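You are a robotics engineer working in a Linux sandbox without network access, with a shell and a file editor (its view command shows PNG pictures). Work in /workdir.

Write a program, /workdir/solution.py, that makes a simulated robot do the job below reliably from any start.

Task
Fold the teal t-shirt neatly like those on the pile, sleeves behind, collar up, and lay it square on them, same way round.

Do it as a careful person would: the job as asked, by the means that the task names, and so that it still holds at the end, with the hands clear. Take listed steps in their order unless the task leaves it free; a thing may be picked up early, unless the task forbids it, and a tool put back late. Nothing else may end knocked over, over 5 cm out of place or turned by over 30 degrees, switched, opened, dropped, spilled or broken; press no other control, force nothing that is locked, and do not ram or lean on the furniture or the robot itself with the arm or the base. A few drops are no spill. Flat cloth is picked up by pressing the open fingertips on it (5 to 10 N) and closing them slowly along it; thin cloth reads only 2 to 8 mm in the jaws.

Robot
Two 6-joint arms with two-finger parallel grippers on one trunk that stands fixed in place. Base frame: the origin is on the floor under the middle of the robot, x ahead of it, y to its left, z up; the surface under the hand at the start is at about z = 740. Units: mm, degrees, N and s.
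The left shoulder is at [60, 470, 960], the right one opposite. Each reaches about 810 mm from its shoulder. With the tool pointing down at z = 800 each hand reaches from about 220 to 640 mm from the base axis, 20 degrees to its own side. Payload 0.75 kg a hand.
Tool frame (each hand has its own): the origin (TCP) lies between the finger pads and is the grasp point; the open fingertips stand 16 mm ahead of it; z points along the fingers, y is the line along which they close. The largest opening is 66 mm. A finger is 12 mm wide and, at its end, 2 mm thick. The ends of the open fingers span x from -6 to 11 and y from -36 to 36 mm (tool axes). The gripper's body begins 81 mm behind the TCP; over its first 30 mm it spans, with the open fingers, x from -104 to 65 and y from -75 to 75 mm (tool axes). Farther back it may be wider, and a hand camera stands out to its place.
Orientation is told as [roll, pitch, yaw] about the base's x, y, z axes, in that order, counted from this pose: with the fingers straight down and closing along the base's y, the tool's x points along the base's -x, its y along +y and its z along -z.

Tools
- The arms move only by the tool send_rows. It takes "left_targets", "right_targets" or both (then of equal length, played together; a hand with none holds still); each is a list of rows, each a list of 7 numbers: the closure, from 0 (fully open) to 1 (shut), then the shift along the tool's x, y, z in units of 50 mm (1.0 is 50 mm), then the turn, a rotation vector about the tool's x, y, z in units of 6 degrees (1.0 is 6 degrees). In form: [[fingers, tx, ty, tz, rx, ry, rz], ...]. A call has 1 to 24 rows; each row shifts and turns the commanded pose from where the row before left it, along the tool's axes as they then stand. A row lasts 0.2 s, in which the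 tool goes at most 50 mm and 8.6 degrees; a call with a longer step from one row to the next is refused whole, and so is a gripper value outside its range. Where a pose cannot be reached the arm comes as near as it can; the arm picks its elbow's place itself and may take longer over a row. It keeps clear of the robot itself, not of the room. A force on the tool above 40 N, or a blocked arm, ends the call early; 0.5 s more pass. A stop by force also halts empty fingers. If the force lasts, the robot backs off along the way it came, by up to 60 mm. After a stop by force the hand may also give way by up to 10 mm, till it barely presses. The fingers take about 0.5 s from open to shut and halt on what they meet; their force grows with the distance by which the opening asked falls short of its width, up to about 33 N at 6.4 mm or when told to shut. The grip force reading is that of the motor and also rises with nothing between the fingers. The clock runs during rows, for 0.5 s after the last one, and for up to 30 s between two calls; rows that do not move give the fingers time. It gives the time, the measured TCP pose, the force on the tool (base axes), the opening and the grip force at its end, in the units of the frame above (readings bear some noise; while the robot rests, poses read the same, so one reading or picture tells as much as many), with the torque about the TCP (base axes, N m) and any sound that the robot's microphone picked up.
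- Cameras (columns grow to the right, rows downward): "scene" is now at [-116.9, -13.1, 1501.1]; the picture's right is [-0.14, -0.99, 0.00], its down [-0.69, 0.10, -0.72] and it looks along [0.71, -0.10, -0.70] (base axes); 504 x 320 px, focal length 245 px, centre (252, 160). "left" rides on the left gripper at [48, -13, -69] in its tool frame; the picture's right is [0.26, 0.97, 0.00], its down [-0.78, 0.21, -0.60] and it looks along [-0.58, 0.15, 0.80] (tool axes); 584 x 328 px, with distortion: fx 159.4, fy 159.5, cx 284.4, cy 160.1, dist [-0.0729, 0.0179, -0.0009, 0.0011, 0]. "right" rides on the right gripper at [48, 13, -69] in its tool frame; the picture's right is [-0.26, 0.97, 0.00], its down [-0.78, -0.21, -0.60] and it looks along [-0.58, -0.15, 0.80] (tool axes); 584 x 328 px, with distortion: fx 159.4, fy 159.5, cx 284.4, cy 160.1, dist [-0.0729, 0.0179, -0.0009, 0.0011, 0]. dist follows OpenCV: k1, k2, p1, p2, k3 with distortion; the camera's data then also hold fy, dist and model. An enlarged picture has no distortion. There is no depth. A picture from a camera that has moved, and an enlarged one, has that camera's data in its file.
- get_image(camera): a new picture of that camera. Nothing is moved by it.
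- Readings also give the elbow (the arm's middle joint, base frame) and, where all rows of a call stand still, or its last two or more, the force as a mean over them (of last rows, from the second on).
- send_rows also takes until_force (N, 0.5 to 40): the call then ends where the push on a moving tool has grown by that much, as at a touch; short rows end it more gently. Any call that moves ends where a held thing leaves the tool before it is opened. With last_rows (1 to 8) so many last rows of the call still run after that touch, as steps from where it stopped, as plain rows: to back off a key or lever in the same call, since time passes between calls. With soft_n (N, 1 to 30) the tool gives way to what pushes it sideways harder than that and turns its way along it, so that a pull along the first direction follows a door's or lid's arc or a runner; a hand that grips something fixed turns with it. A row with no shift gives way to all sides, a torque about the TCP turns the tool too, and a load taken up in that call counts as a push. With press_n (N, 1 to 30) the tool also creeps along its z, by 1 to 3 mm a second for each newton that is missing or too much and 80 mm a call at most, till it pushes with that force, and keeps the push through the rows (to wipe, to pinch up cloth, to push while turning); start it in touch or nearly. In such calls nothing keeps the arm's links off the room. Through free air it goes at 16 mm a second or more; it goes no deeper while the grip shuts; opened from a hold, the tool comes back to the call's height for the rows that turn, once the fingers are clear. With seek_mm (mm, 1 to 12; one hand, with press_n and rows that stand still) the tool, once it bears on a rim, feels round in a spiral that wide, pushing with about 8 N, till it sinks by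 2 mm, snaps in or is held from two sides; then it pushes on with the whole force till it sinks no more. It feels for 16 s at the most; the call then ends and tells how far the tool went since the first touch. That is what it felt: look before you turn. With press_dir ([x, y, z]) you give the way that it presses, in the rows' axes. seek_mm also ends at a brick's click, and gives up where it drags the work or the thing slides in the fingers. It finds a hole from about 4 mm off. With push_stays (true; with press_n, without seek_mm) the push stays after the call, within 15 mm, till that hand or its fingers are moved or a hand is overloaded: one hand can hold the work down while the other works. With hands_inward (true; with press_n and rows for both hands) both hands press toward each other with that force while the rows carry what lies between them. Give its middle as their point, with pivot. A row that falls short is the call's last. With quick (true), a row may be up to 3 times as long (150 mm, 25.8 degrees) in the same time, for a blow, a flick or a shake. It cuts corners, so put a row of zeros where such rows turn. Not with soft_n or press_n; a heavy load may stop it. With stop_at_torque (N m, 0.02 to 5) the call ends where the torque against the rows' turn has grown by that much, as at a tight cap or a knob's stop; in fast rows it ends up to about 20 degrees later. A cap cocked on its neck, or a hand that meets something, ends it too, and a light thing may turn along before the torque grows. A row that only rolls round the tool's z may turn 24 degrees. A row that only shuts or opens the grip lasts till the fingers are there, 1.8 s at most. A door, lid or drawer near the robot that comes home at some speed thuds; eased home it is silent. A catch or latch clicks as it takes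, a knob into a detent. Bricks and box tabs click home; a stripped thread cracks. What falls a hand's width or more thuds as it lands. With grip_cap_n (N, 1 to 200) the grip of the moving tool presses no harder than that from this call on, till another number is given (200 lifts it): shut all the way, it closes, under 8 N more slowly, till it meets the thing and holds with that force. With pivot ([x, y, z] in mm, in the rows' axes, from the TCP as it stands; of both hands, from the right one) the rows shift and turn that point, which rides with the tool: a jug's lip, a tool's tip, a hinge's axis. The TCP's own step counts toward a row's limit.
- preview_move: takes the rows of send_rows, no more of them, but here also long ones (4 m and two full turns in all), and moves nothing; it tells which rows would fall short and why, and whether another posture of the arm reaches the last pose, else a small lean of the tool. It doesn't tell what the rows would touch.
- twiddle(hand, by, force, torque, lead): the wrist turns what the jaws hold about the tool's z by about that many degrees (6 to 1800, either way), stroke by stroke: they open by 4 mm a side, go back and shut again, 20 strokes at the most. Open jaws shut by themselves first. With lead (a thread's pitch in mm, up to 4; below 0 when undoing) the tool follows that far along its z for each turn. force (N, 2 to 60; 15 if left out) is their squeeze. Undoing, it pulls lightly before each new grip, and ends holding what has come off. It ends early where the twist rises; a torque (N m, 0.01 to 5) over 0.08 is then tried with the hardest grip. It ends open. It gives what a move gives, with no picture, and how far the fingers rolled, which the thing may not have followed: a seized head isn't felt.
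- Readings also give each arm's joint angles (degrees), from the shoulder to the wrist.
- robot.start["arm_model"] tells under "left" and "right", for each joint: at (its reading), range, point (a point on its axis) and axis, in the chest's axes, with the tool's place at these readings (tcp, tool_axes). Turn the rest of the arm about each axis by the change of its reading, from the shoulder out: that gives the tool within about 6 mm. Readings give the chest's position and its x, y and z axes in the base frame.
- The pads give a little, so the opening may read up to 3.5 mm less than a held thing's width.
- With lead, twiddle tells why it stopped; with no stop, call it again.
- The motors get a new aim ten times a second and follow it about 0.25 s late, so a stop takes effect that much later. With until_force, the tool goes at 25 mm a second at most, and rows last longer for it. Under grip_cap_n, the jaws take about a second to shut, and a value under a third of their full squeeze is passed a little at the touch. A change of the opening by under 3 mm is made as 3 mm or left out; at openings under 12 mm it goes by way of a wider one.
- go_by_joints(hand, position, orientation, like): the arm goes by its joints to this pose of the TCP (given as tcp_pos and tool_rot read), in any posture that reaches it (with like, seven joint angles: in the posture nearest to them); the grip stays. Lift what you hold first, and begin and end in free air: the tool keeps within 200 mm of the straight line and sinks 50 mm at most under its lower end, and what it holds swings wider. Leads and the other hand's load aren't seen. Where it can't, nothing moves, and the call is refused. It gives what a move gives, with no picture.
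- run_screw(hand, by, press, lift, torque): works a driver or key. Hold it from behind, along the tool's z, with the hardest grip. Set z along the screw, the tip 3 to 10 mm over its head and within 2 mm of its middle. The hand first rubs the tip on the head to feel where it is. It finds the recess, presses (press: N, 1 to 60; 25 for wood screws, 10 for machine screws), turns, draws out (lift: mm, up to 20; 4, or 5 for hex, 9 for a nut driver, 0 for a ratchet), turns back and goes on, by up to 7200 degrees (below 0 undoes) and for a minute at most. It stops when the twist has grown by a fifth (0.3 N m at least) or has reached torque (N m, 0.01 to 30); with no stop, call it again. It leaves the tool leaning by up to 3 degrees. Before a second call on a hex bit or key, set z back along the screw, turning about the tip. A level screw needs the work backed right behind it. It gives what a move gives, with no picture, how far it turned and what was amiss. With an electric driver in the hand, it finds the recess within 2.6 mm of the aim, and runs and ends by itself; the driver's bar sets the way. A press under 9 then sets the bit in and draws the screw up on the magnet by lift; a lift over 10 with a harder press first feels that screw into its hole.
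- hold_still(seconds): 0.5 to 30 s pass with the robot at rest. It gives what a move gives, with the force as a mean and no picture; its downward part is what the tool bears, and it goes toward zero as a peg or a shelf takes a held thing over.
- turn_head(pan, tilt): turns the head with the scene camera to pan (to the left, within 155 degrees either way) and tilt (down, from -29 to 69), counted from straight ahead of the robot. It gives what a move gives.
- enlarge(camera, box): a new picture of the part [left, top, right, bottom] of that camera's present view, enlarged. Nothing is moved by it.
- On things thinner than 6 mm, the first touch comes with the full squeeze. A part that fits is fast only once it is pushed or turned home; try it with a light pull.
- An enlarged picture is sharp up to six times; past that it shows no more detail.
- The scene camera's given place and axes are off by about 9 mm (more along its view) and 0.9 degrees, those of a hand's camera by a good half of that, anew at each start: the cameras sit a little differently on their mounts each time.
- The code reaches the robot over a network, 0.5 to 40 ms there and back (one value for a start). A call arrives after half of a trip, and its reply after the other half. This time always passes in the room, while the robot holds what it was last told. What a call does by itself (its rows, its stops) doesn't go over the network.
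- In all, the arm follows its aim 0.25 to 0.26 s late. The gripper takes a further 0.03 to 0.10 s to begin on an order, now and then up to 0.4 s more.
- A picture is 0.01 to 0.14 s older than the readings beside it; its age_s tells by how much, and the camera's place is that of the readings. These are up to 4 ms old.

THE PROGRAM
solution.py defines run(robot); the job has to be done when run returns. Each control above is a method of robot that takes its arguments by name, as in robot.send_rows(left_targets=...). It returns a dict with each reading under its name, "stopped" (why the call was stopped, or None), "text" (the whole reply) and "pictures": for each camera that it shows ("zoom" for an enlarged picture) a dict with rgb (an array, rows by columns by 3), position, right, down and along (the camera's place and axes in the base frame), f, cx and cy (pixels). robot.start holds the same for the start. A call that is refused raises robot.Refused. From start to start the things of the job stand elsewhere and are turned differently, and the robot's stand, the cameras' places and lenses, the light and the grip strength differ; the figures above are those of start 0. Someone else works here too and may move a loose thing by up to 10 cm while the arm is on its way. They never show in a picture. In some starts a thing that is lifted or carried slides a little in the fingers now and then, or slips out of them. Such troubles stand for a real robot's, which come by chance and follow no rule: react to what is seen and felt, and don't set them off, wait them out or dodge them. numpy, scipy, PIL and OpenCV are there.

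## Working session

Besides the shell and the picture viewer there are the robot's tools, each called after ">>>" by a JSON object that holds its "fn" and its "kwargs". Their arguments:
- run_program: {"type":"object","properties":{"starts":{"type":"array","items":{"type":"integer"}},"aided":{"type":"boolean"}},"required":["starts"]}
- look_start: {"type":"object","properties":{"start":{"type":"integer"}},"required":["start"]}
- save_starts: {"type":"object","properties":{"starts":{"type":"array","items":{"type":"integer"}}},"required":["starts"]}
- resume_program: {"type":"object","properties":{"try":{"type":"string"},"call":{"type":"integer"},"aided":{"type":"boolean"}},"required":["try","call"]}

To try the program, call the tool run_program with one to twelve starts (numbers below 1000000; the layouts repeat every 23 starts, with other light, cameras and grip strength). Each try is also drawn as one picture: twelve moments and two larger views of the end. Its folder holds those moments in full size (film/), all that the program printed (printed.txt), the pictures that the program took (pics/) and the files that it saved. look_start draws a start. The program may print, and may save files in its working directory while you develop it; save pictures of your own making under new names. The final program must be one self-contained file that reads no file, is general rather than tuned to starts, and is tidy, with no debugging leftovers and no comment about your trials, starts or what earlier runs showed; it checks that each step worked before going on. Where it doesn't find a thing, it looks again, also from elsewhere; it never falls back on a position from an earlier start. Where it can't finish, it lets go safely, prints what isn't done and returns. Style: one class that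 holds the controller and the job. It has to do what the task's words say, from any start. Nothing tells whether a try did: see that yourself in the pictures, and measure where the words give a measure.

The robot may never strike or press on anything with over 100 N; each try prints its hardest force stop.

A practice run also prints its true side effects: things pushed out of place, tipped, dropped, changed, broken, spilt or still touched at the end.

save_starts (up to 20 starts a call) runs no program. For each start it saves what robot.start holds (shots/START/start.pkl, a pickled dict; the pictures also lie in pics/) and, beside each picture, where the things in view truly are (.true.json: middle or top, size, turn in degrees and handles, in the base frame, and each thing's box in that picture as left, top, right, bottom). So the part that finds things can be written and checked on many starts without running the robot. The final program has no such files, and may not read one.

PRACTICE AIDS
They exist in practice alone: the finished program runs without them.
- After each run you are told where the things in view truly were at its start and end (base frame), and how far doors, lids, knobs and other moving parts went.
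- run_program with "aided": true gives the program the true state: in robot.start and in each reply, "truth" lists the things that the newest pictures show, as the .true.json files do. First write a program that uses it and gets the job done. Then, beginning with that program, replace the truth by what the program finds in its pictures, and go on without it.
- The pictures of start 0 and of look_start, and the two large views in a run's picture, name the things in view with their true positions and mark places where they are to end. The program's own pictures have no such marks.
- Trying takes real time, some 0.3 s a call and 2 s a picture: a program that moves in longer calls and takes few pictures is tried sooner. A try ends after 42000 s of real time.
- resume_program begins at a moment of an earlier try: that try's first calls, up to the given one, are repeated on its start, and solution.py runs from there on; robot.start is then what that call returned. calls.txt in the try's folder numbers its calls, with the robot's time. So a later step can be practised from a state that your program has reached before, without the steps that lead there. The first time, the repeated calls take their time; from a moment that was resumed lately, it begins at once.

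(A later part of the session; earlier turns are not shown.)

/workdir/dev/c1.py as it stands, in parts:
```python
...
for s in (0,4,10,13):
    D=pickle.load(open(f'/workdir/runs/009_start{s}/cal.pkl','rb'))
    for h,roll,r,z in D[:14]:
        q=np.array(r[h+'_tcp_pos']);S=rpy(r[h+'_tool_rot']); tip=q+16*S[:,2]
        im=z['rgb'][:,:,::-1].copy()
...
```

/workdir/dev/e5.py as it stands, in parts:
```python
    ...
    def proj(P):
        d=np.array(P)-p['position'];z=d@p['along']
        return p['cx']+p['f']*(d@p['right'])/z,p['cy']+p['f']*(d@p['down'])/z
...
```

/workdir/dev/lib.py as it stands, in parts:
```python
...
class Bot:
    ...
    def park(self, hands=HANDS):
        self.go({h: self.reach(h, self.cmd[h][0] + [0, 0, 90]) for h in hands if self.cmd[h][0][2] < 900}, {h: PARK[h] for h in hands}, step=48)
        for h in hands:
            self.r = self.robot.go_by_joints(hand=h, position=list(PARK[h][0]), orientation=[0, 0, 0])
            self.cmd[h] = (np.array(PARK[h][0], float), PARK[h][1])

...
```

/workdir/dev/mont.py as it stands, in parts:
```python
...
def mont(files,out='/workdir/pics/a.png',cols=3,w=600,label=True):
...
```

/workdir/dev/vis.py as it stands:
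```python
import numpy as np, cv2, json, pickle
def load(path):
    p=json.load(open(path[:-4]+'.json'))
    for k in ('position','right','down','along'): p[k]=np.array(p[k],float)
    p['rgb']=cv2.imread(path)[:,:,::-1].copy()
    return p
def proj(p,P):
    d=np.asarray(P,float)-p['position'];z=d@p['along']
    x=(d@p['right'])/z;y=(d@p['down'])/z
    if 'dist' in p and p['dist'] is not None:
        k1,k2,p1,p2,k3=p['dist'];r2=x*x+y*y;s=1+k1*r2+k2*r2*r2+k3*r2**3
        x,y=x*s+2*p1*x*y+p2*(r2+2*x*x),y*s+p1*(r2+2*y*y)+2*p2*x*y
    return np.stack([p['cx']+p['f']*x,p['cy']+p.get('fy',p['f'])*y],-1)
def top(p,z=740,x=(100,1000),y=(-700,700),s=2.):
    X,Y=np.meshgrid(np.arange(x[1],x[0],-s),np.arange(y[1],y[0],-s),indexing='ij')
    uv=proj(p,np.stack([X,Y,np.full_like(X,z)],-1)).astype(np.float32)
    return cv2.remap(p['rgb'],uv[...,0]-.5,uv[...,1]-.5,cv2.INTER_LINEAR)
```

View /workdir/pics/a.png

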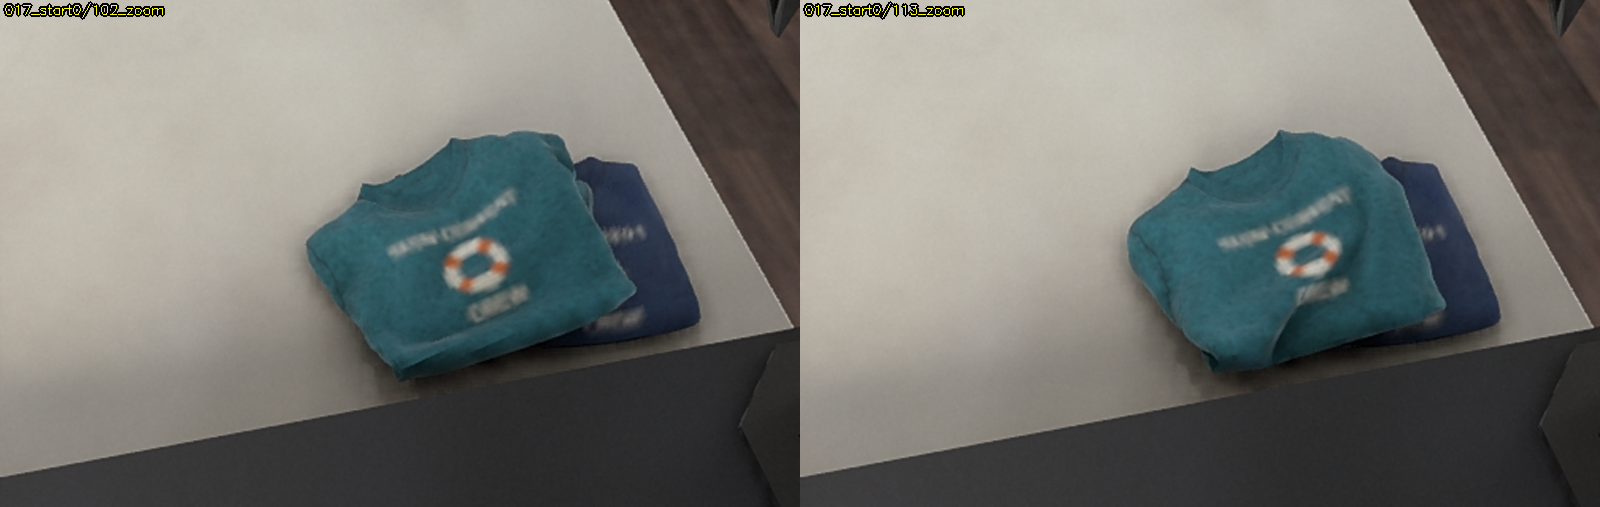

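```bash
cd /workdir; cat > dev/ortho.py <<'E'
import sys;sys.path.insert(0,'/workdir/dev')
from vis import *; from mont import mont
def grid(p,z,x,y,s=1.):
    im=top(p,z,x,y,s)[:,:,::-1].copy()
    for X in range(int(np.ceil(x[0]/50)*50),x[1],50):
        for Y in range(int(np.ceil(y[0]/50)*50),y[1],50):
            cv2.circle(im,(int((y[1]-Y)/s),int((x[1]-X)/s)),1,(0,255,255),-1)
    return im
E
python3 - <<'E'
import sys;sys.path.insert(0,'/workdir/dev')
from ortho import *
mont([grid(load('runs/014_start0/pics/081_zoom.png'),746,(200,700),(-100,250)),grid(load('runs/016_start0/pics/088_zoom.png'),752,(200,700),(-100,250)),grid(load('runs/017_start0/pics/102_zoom.png'),788,(150,650),(-420,-70)),grid(load('runs/016_start0/pics/093_zoom.png'),778,(150,650),(-530,-180))],cols=4,w=440)
E
```

```text
(no output)
```

View /workdir/pics/a.png

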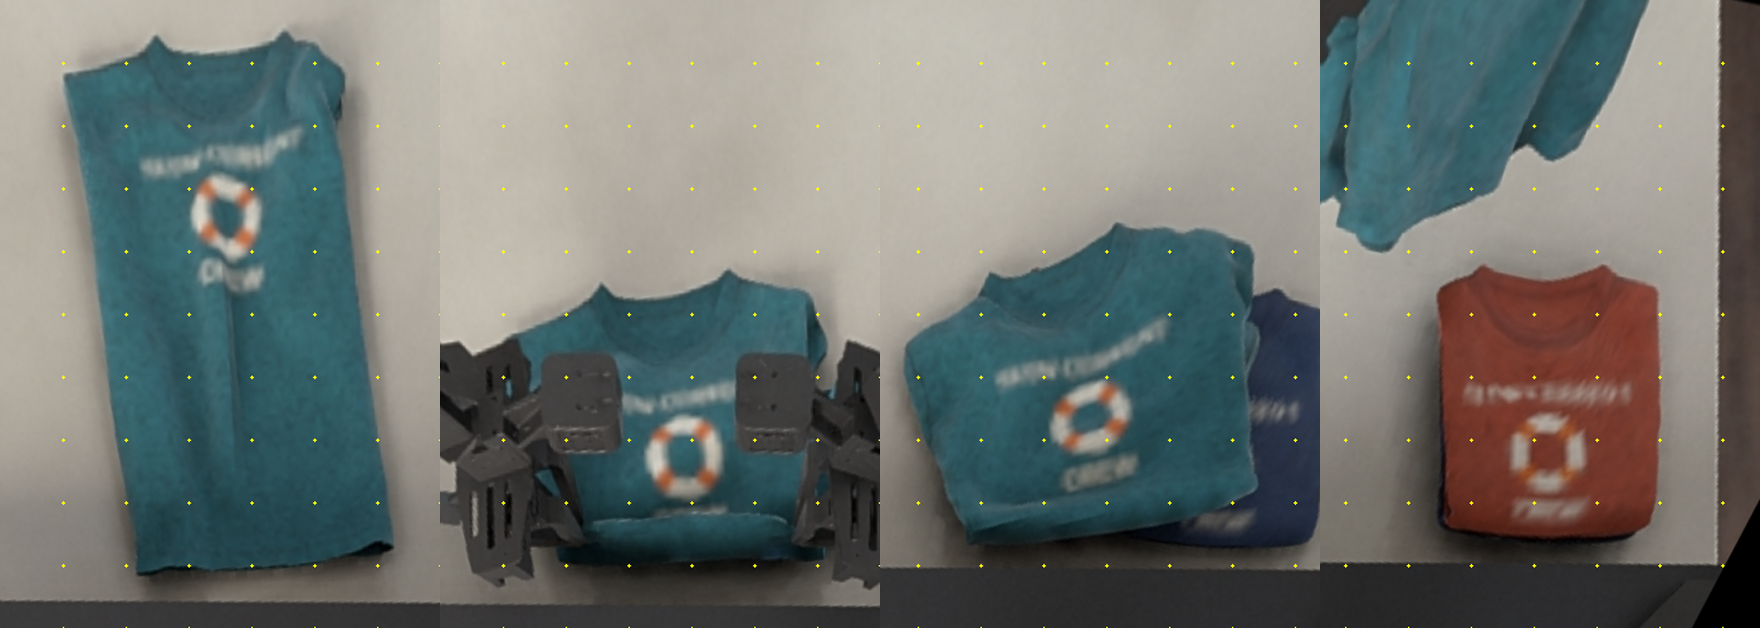

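```bash
cd /workdir; ls runs/009_start0/pics | head -20; ls runs/010_start0/pics | head; ls runs/006_start1/pics | head -5; ls shots/0/pics; python3 - <<'E'
import sys,glob,json;sys.path.insert(0,'/workdir/dev')
from ortho import *
ims=[]
for s in range(20):
    f=glob.glob(f'shots/{s}/pics/*scene.png')[0]; p=load(f)
    T=json.load(open(f[:-4]+'.true.json')); T=T.get('things',T) if isinstance(T,dict) else T
    t=[t for t in T if 'teal' in t['name']][0]; c=t['centre']
    x=(int(c[0])-190,int(c[0])+210); y=(int(c[1])-200,int(c[1])+200)
    im=top(p,748,x,y,1.)[:,:,::-1].copy()
    for i,q in enumerate(t['corners']): cv2.putText(im,str(i),(int(y[1]-q[1])-4,int(x[1]-q[0])+4),0,.5,(0,0,255),2)
    cv2.putText(im,str(s),(4,20),0,.7,(0,0,0),2); ims.append(im)
mont(ims,cols=7,w=255)
E
```

```text
000_left.json
000_left.png
000_right.json
000_right.png
000_scene.json
000_scene.png
002_scene.json
002_scene.png
007_zoom.json
007_zoom.png
011_zoom.json
011_zoom.png
015_zoom.json
015_zoom.png
019_zoom.json
019_zoom.png
023_zoom.json
023_zoom.png
027_zoom.json
027_zoom.png
000_left.json
000_left.png
000_right.json
000_right.png
000_scene.json
000_scene.png
015_scene.json
015_scene.png
016_zoom.json
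016_zoom.png
000_left.json
000_left.png
000_right.json
000_right.png
000_scene.json
000_left.json
000_left.png
000_left.true.json
000_right.json
000_right.png
000_right.true.json
000_scene.json
000_scene.png
000_scene.true.json
```

View /workdir/pics/a.png

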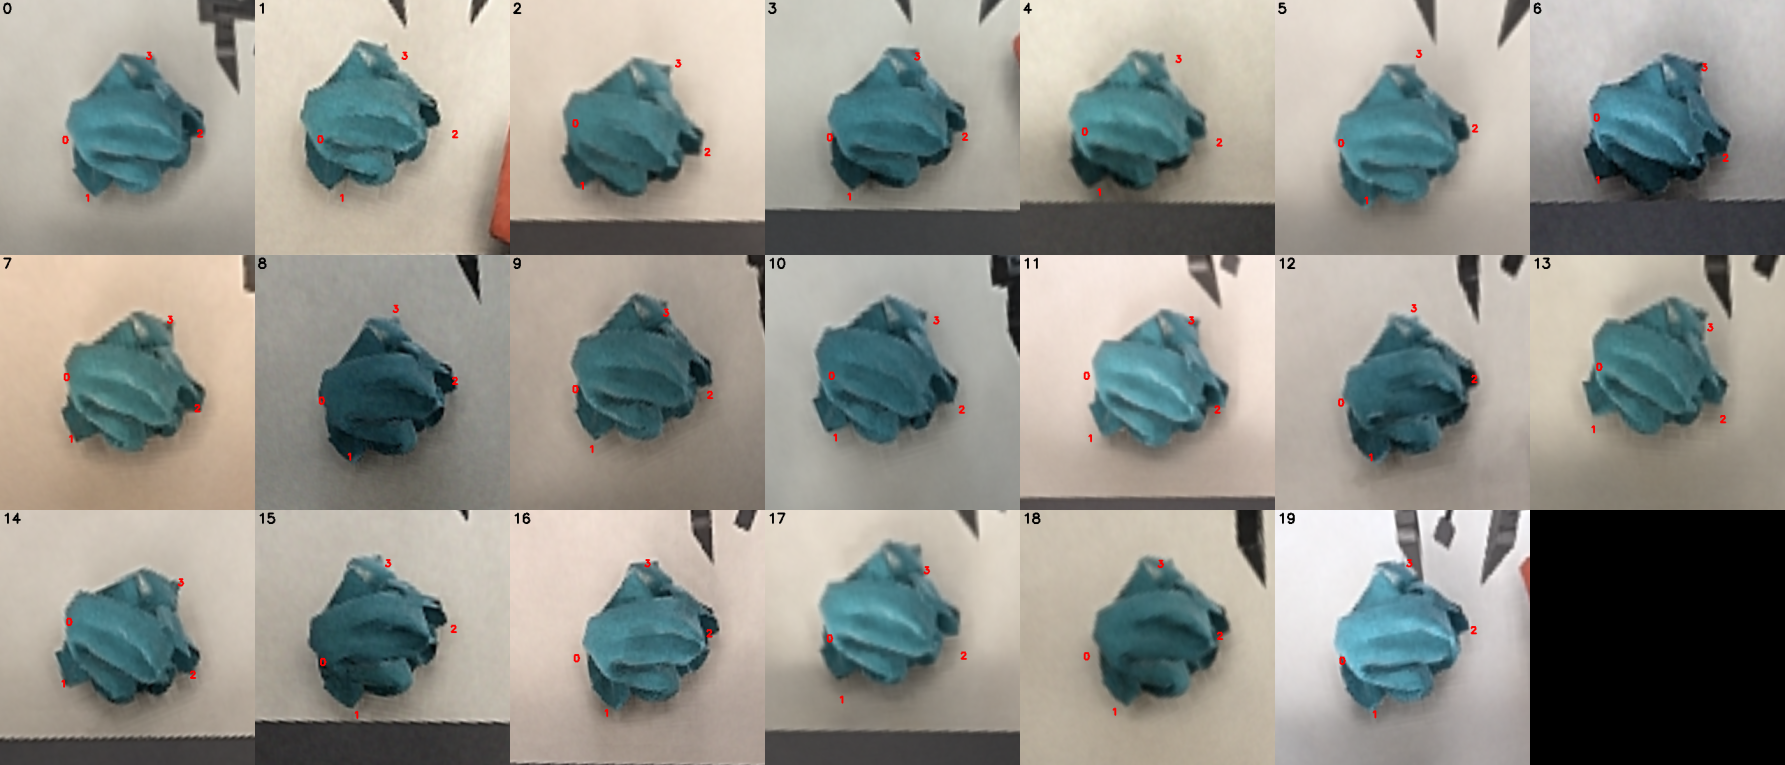

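```bash
cd /workdir; cat dev/c1.py | head -40; python3 - <<'E'
import sys,glob,json,pickle;sys.path.insert(0,'/workdir/dev')
from ortho import *
ims=[]
for s in (0,4):
    D=pickle.load(open(f'runs/009_start{s}/cal.pkl','rb'))
    for d in D[:12]:
        h,roll,r,p=d if not isinstance(d,dict) else d.values()
        from scipy.spatial.transform import Rotation as Rot
        R=Rot.from_euler('xyz',r[h+'_tool_rot'],degrees=True).as_matrix()@np.diag([-1,1,-1])
        tip=np.array(r[h+'_tcp_pos'])+16*R[:,2]
        for k in ('position','right','down','along'): p[k]=np.array(p[k],float)
        im=p['rgb'][:,:,::-1].copy(); uv=proj(p,tip); cv2.circle(im,tuple(int(v) for v in uv),3,(0,0,255),-1)
        cv2.putText(im,f"{h[0]} {tip.round().tolist()} {np.round(r[h+'_tool_rot']).tolist()}",(4,20),0,.6,(0,0,255),2); ims.append(im)
mont(ims,cols=6,w=300)
E
```

```text
import sys;sys.path.insert(0,'/workdir/dev')
from vis import *; from lib import rpy; from mont import mont
ims=[]
for s in (0,4,10,13):
    D=pickle.load(open(f'/workdir/runs/009_start{s}/cal.pkl','rb'))
    for h,roll,r,z in D[:14]:
        q=np.array(r[h+'_tcp_pos']);S=rpy(r[h+'_tool_rot']); tip=q+16*S[:,2]
        im=z['rgb'][:,:,::-1].copy()
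        u,v=proj(z,[*tip[:2],740]); cv2.circle(im,(int(u),int(v)),3,(0,0,255),-1)
        for d in ([20,0,0],[0,20,0]):
            a,b=proj(z,np.array([*tip[:2],740])+d); cv2.line(im,(int(u),int(v)),(int(a),int(b)),(0,200,0),1)
        cv2.putText(im,f'{s} {h[0]} {np.round(tip).astype(int).tolist()}',(5,300),0,.9,(255,0,0),2)
        ims.append(im)
    while len(ims)%7: ims.append(im*0)
mont(ims,cols=7,w=280)
```

View /workdir/pics/a.png

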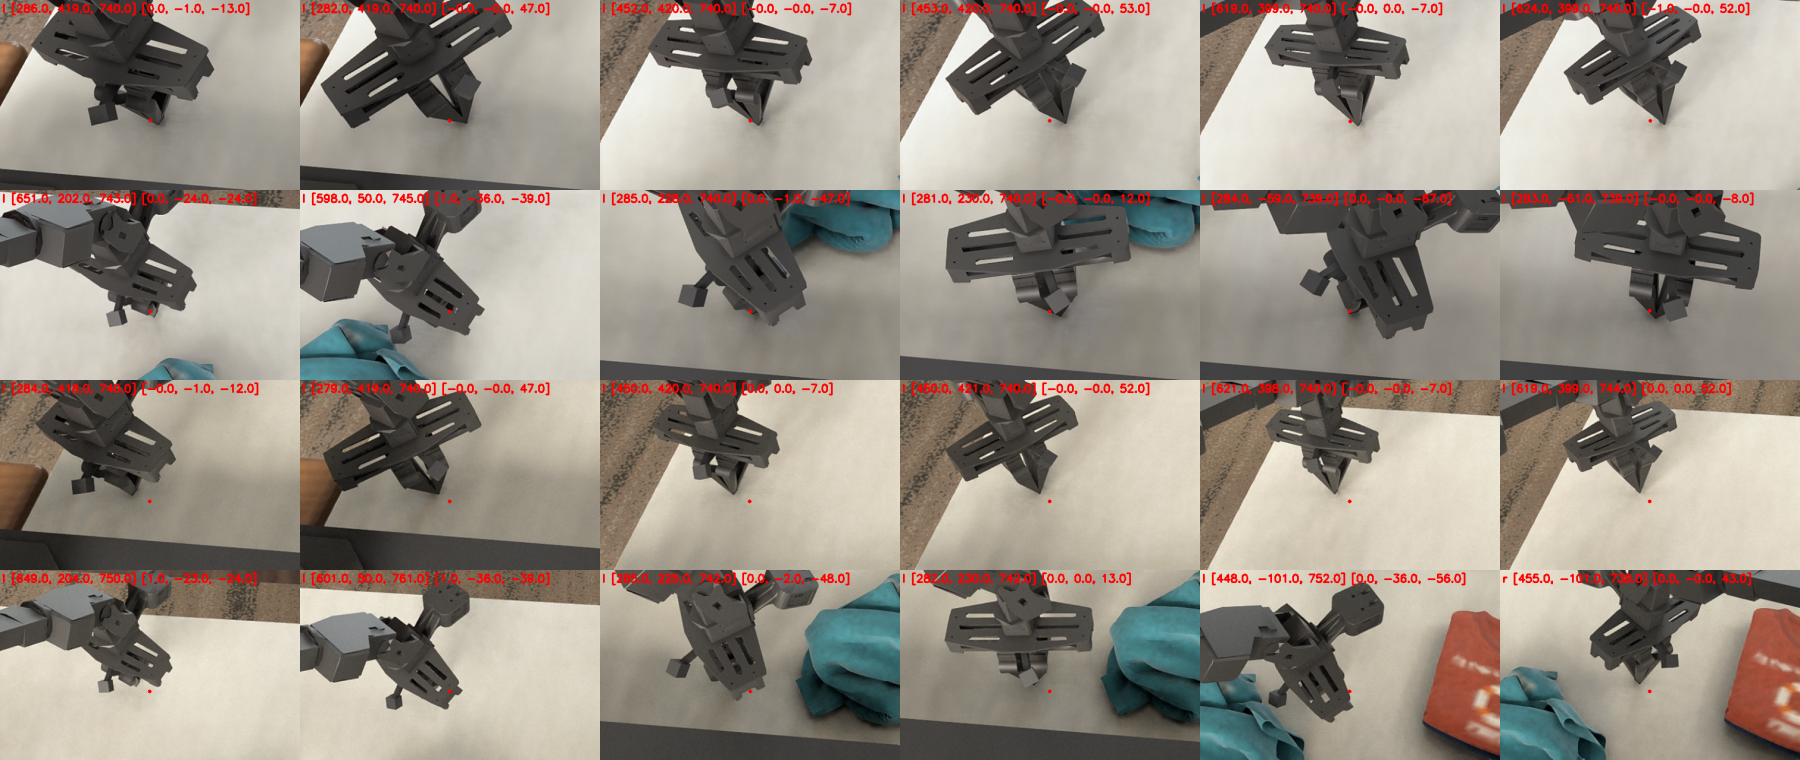

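```bash
cd /workdir; python3 - <<'E'
import sys,glob,json;sys.path.insert(0,'/workdir/dev')
from ortho import *
ims=[]
for s in range(20):
    f=glob.glob(f'shots/{s}/pics/*scene.png')[0]; p=load(f)
    T=json.load(open(f[:-4]+'.true.json')); T=T.get('things',T) if isinstance(T,dict) else T
    im=top(p,740,(150,1050),(-650,650),2.)
    ims.append(im[:,:,::-1].copy())
    def patch(c,z,r):
        return top(p,z,(c[0]-r,c[0]+r),(c[1]-r,c[1]+r),2.).reshape(-1,3).astype(float)
    t=[t for t in T if 'teal' in t['name']][0]; r=[t for t in T if 'red' in t['name']][0]
    W=np.median(patch((600,380),740,40),0); W2=np.median(patch((300,380),740,30),0)
    te=patch(t['centre'],790,45)/W; re=patch(r['centre'],780,50)/W
    q=lambda a:np.round(np.percentile(a,[2,50,98]),2).tolist()
    print(s,W,(W2/W).round(2),'teal r/g',q(te[:,0]/te[:,1]),'b/g',q(te[:,2]/te[:,1]),'g',q(te[:,1]),'red',np.median(re,0).round(2))
mont(ims,cols=5,w=360)
E
```

```text
0 [207. 201. 190.] [0.76 0.75 0.74] teal r/g [0.49, 0.55, 0.82] b/g [1.05, 1.14, 1.16] g [0.36, 0.59, 0.76] red [0.68 0.35 0.3 ]
1 [227. 216. 199.] [0.86 0.85 0.82] teal r/g [0.47, 0.56, 0.69] b/g [1.1, 1.14, 1.17] g [0.45, 0.59, 0.7] red [0.84 0.45 0.38]
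2 [228. 213. 195.] [0.87 0.86 0.85] teal r/g [0.48, 0.57, 0.68] b/g [1.11, 1.14, 1.17] g [0.37, 0.55, 0.62] red [0.9  0.5  0.43]
3 [202. 202. 192.] [0.81 0.8  0.8 ] teal r/g [0.46, 0.53, 0.62] b/g [1.13, 1.15, 1.17] g [0.39, 0.56, 0.64] red [0.81 0.44 0.38]
4 [234. 227. 210.] [0.71 0.7  0.69] teal r/g [0.48, 0.57, 0.72] b/g [1.09, 1.12, 1.14] g [0.33, 0.55, 0.7] red [0.73 0.41 0.34]
5 [224. 214. 204.] [0.72 0.72 0.72] teal r/g [0.5, 0.56, 0.86] b/g [1.06, 1.13, 1.16] g [0.36, 0.58, 0.76] red [0.75 0.4  0.35]
6 [216. 212. 212.] [0.63 0.64 0.64] teal r/g [0.45, 0.53, 0.63] b/g [1.11, 1.15, 1.2] g [0.35, 0.57, 0.8] red [0.67 0.37 0.32]
7 [230. 202. 176.] [0.81 0.8  0.79] teal r/g [0.5, 0.56, 0.79] b/g [1.03, 1.13, 1.15] g [0.37, 0.58, 0.77] red [0.76 0.4  0.34]
8 [156. 154. 147.] [0.83 0.82 0.82] teal r/g [0.29, 0.48, 0.87] b/g [1.06, 1.18, 1.25] g [0.21, 0.42, 0.79] red [0.79 0.43 0.37]
9 [179. 166. 152.] [0.76 0.75 0.76] teal r/g [0.46, 0.53, 0.65] b/g [1.12, 1.15, 1.18] g [0.41, 0.55, 0.68] red [0.69 0.36 0.3 ]
10 [178. 178. 172.] [0.8 0.8 0.8] teal r/g [0.44, 0.54, 0.67] b/g [1.13, 1.15, 1.18] g [0.33, 0.54, 0.61] red [0.74 0.4  0.34]
11 [244. 230. 221.] [0.8  0.78 0.76] teal r/g [0.52, 0.59, 0.79] b/g [1.06, 1.11, 1.13] g [0.4, 0.63, 0.82] red [0.87 0.48 0.41]
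12 [208. 198. 189.] [0.88 0.86 0.86] teal r/g [0.41, 0.53, 0.89] b/g [1.04, 1.16, 1.21] g [0.29, 0.47, 0.78] red [0.76 0.4  0.35]
13 [214. 204. 186.] [0.68 0.68 0.67] teal r/g [0.48, 0.54, 0.64] b/g [1.12, 1.14, 1.16] g [0.36, 0.53, 0.69] red [0.68 0.38 0.32]
14 [210. 200. 188.] [0.82 0.81 0.79] teal r/g [0.48, 0.55, 0.67] b/g [1.11, 1.14, 1.16] g [0.36, 0.57, 0.7] red [0.83 0.46 0.38]
15 [194. 188. 178.] [0.87 0.87 0.84] teal r/g [0.37, 0.52, 0.64] b/g [1.11, 1.15, 1.22] g [0.24, 0.44, 0.63] red [0.96 0.53 0.45]
16 [234. 215. 203.] [0.79 0.79 0.77] teal r/g [0.46, 0.54, 0.84] b/g [1.04, 1.14, 1.17] g [0.32, 0.56, 0.69] red [0.74 0.4  0.34]
17 [232. 221. 207.] [0.69 0.69 0.68] teal r/g [0.48, 0.54, 0.65] b/g [1.12, 1.14, 1.17] g [0.36, 0.58, 0.78] red [0.77 0.47 0.41]
18 [198. 188. 171.] [0.91 0.9  0.89] teal r/g [0.42, 0.52, 0.88] b/g [1.04, 1.16, 1.19] g [0.3, 0.49, 0.69] red [0.91 0.51 0.44]
19 [244. 242. 244.] [0.75 0.74 0.74] teal r/g [0.52, 0.58, 0.67] b/g [1.1, 1.12, 1.14] g [0.43, 0.6, 0.79] red [0.75 0.41 0.35]
```

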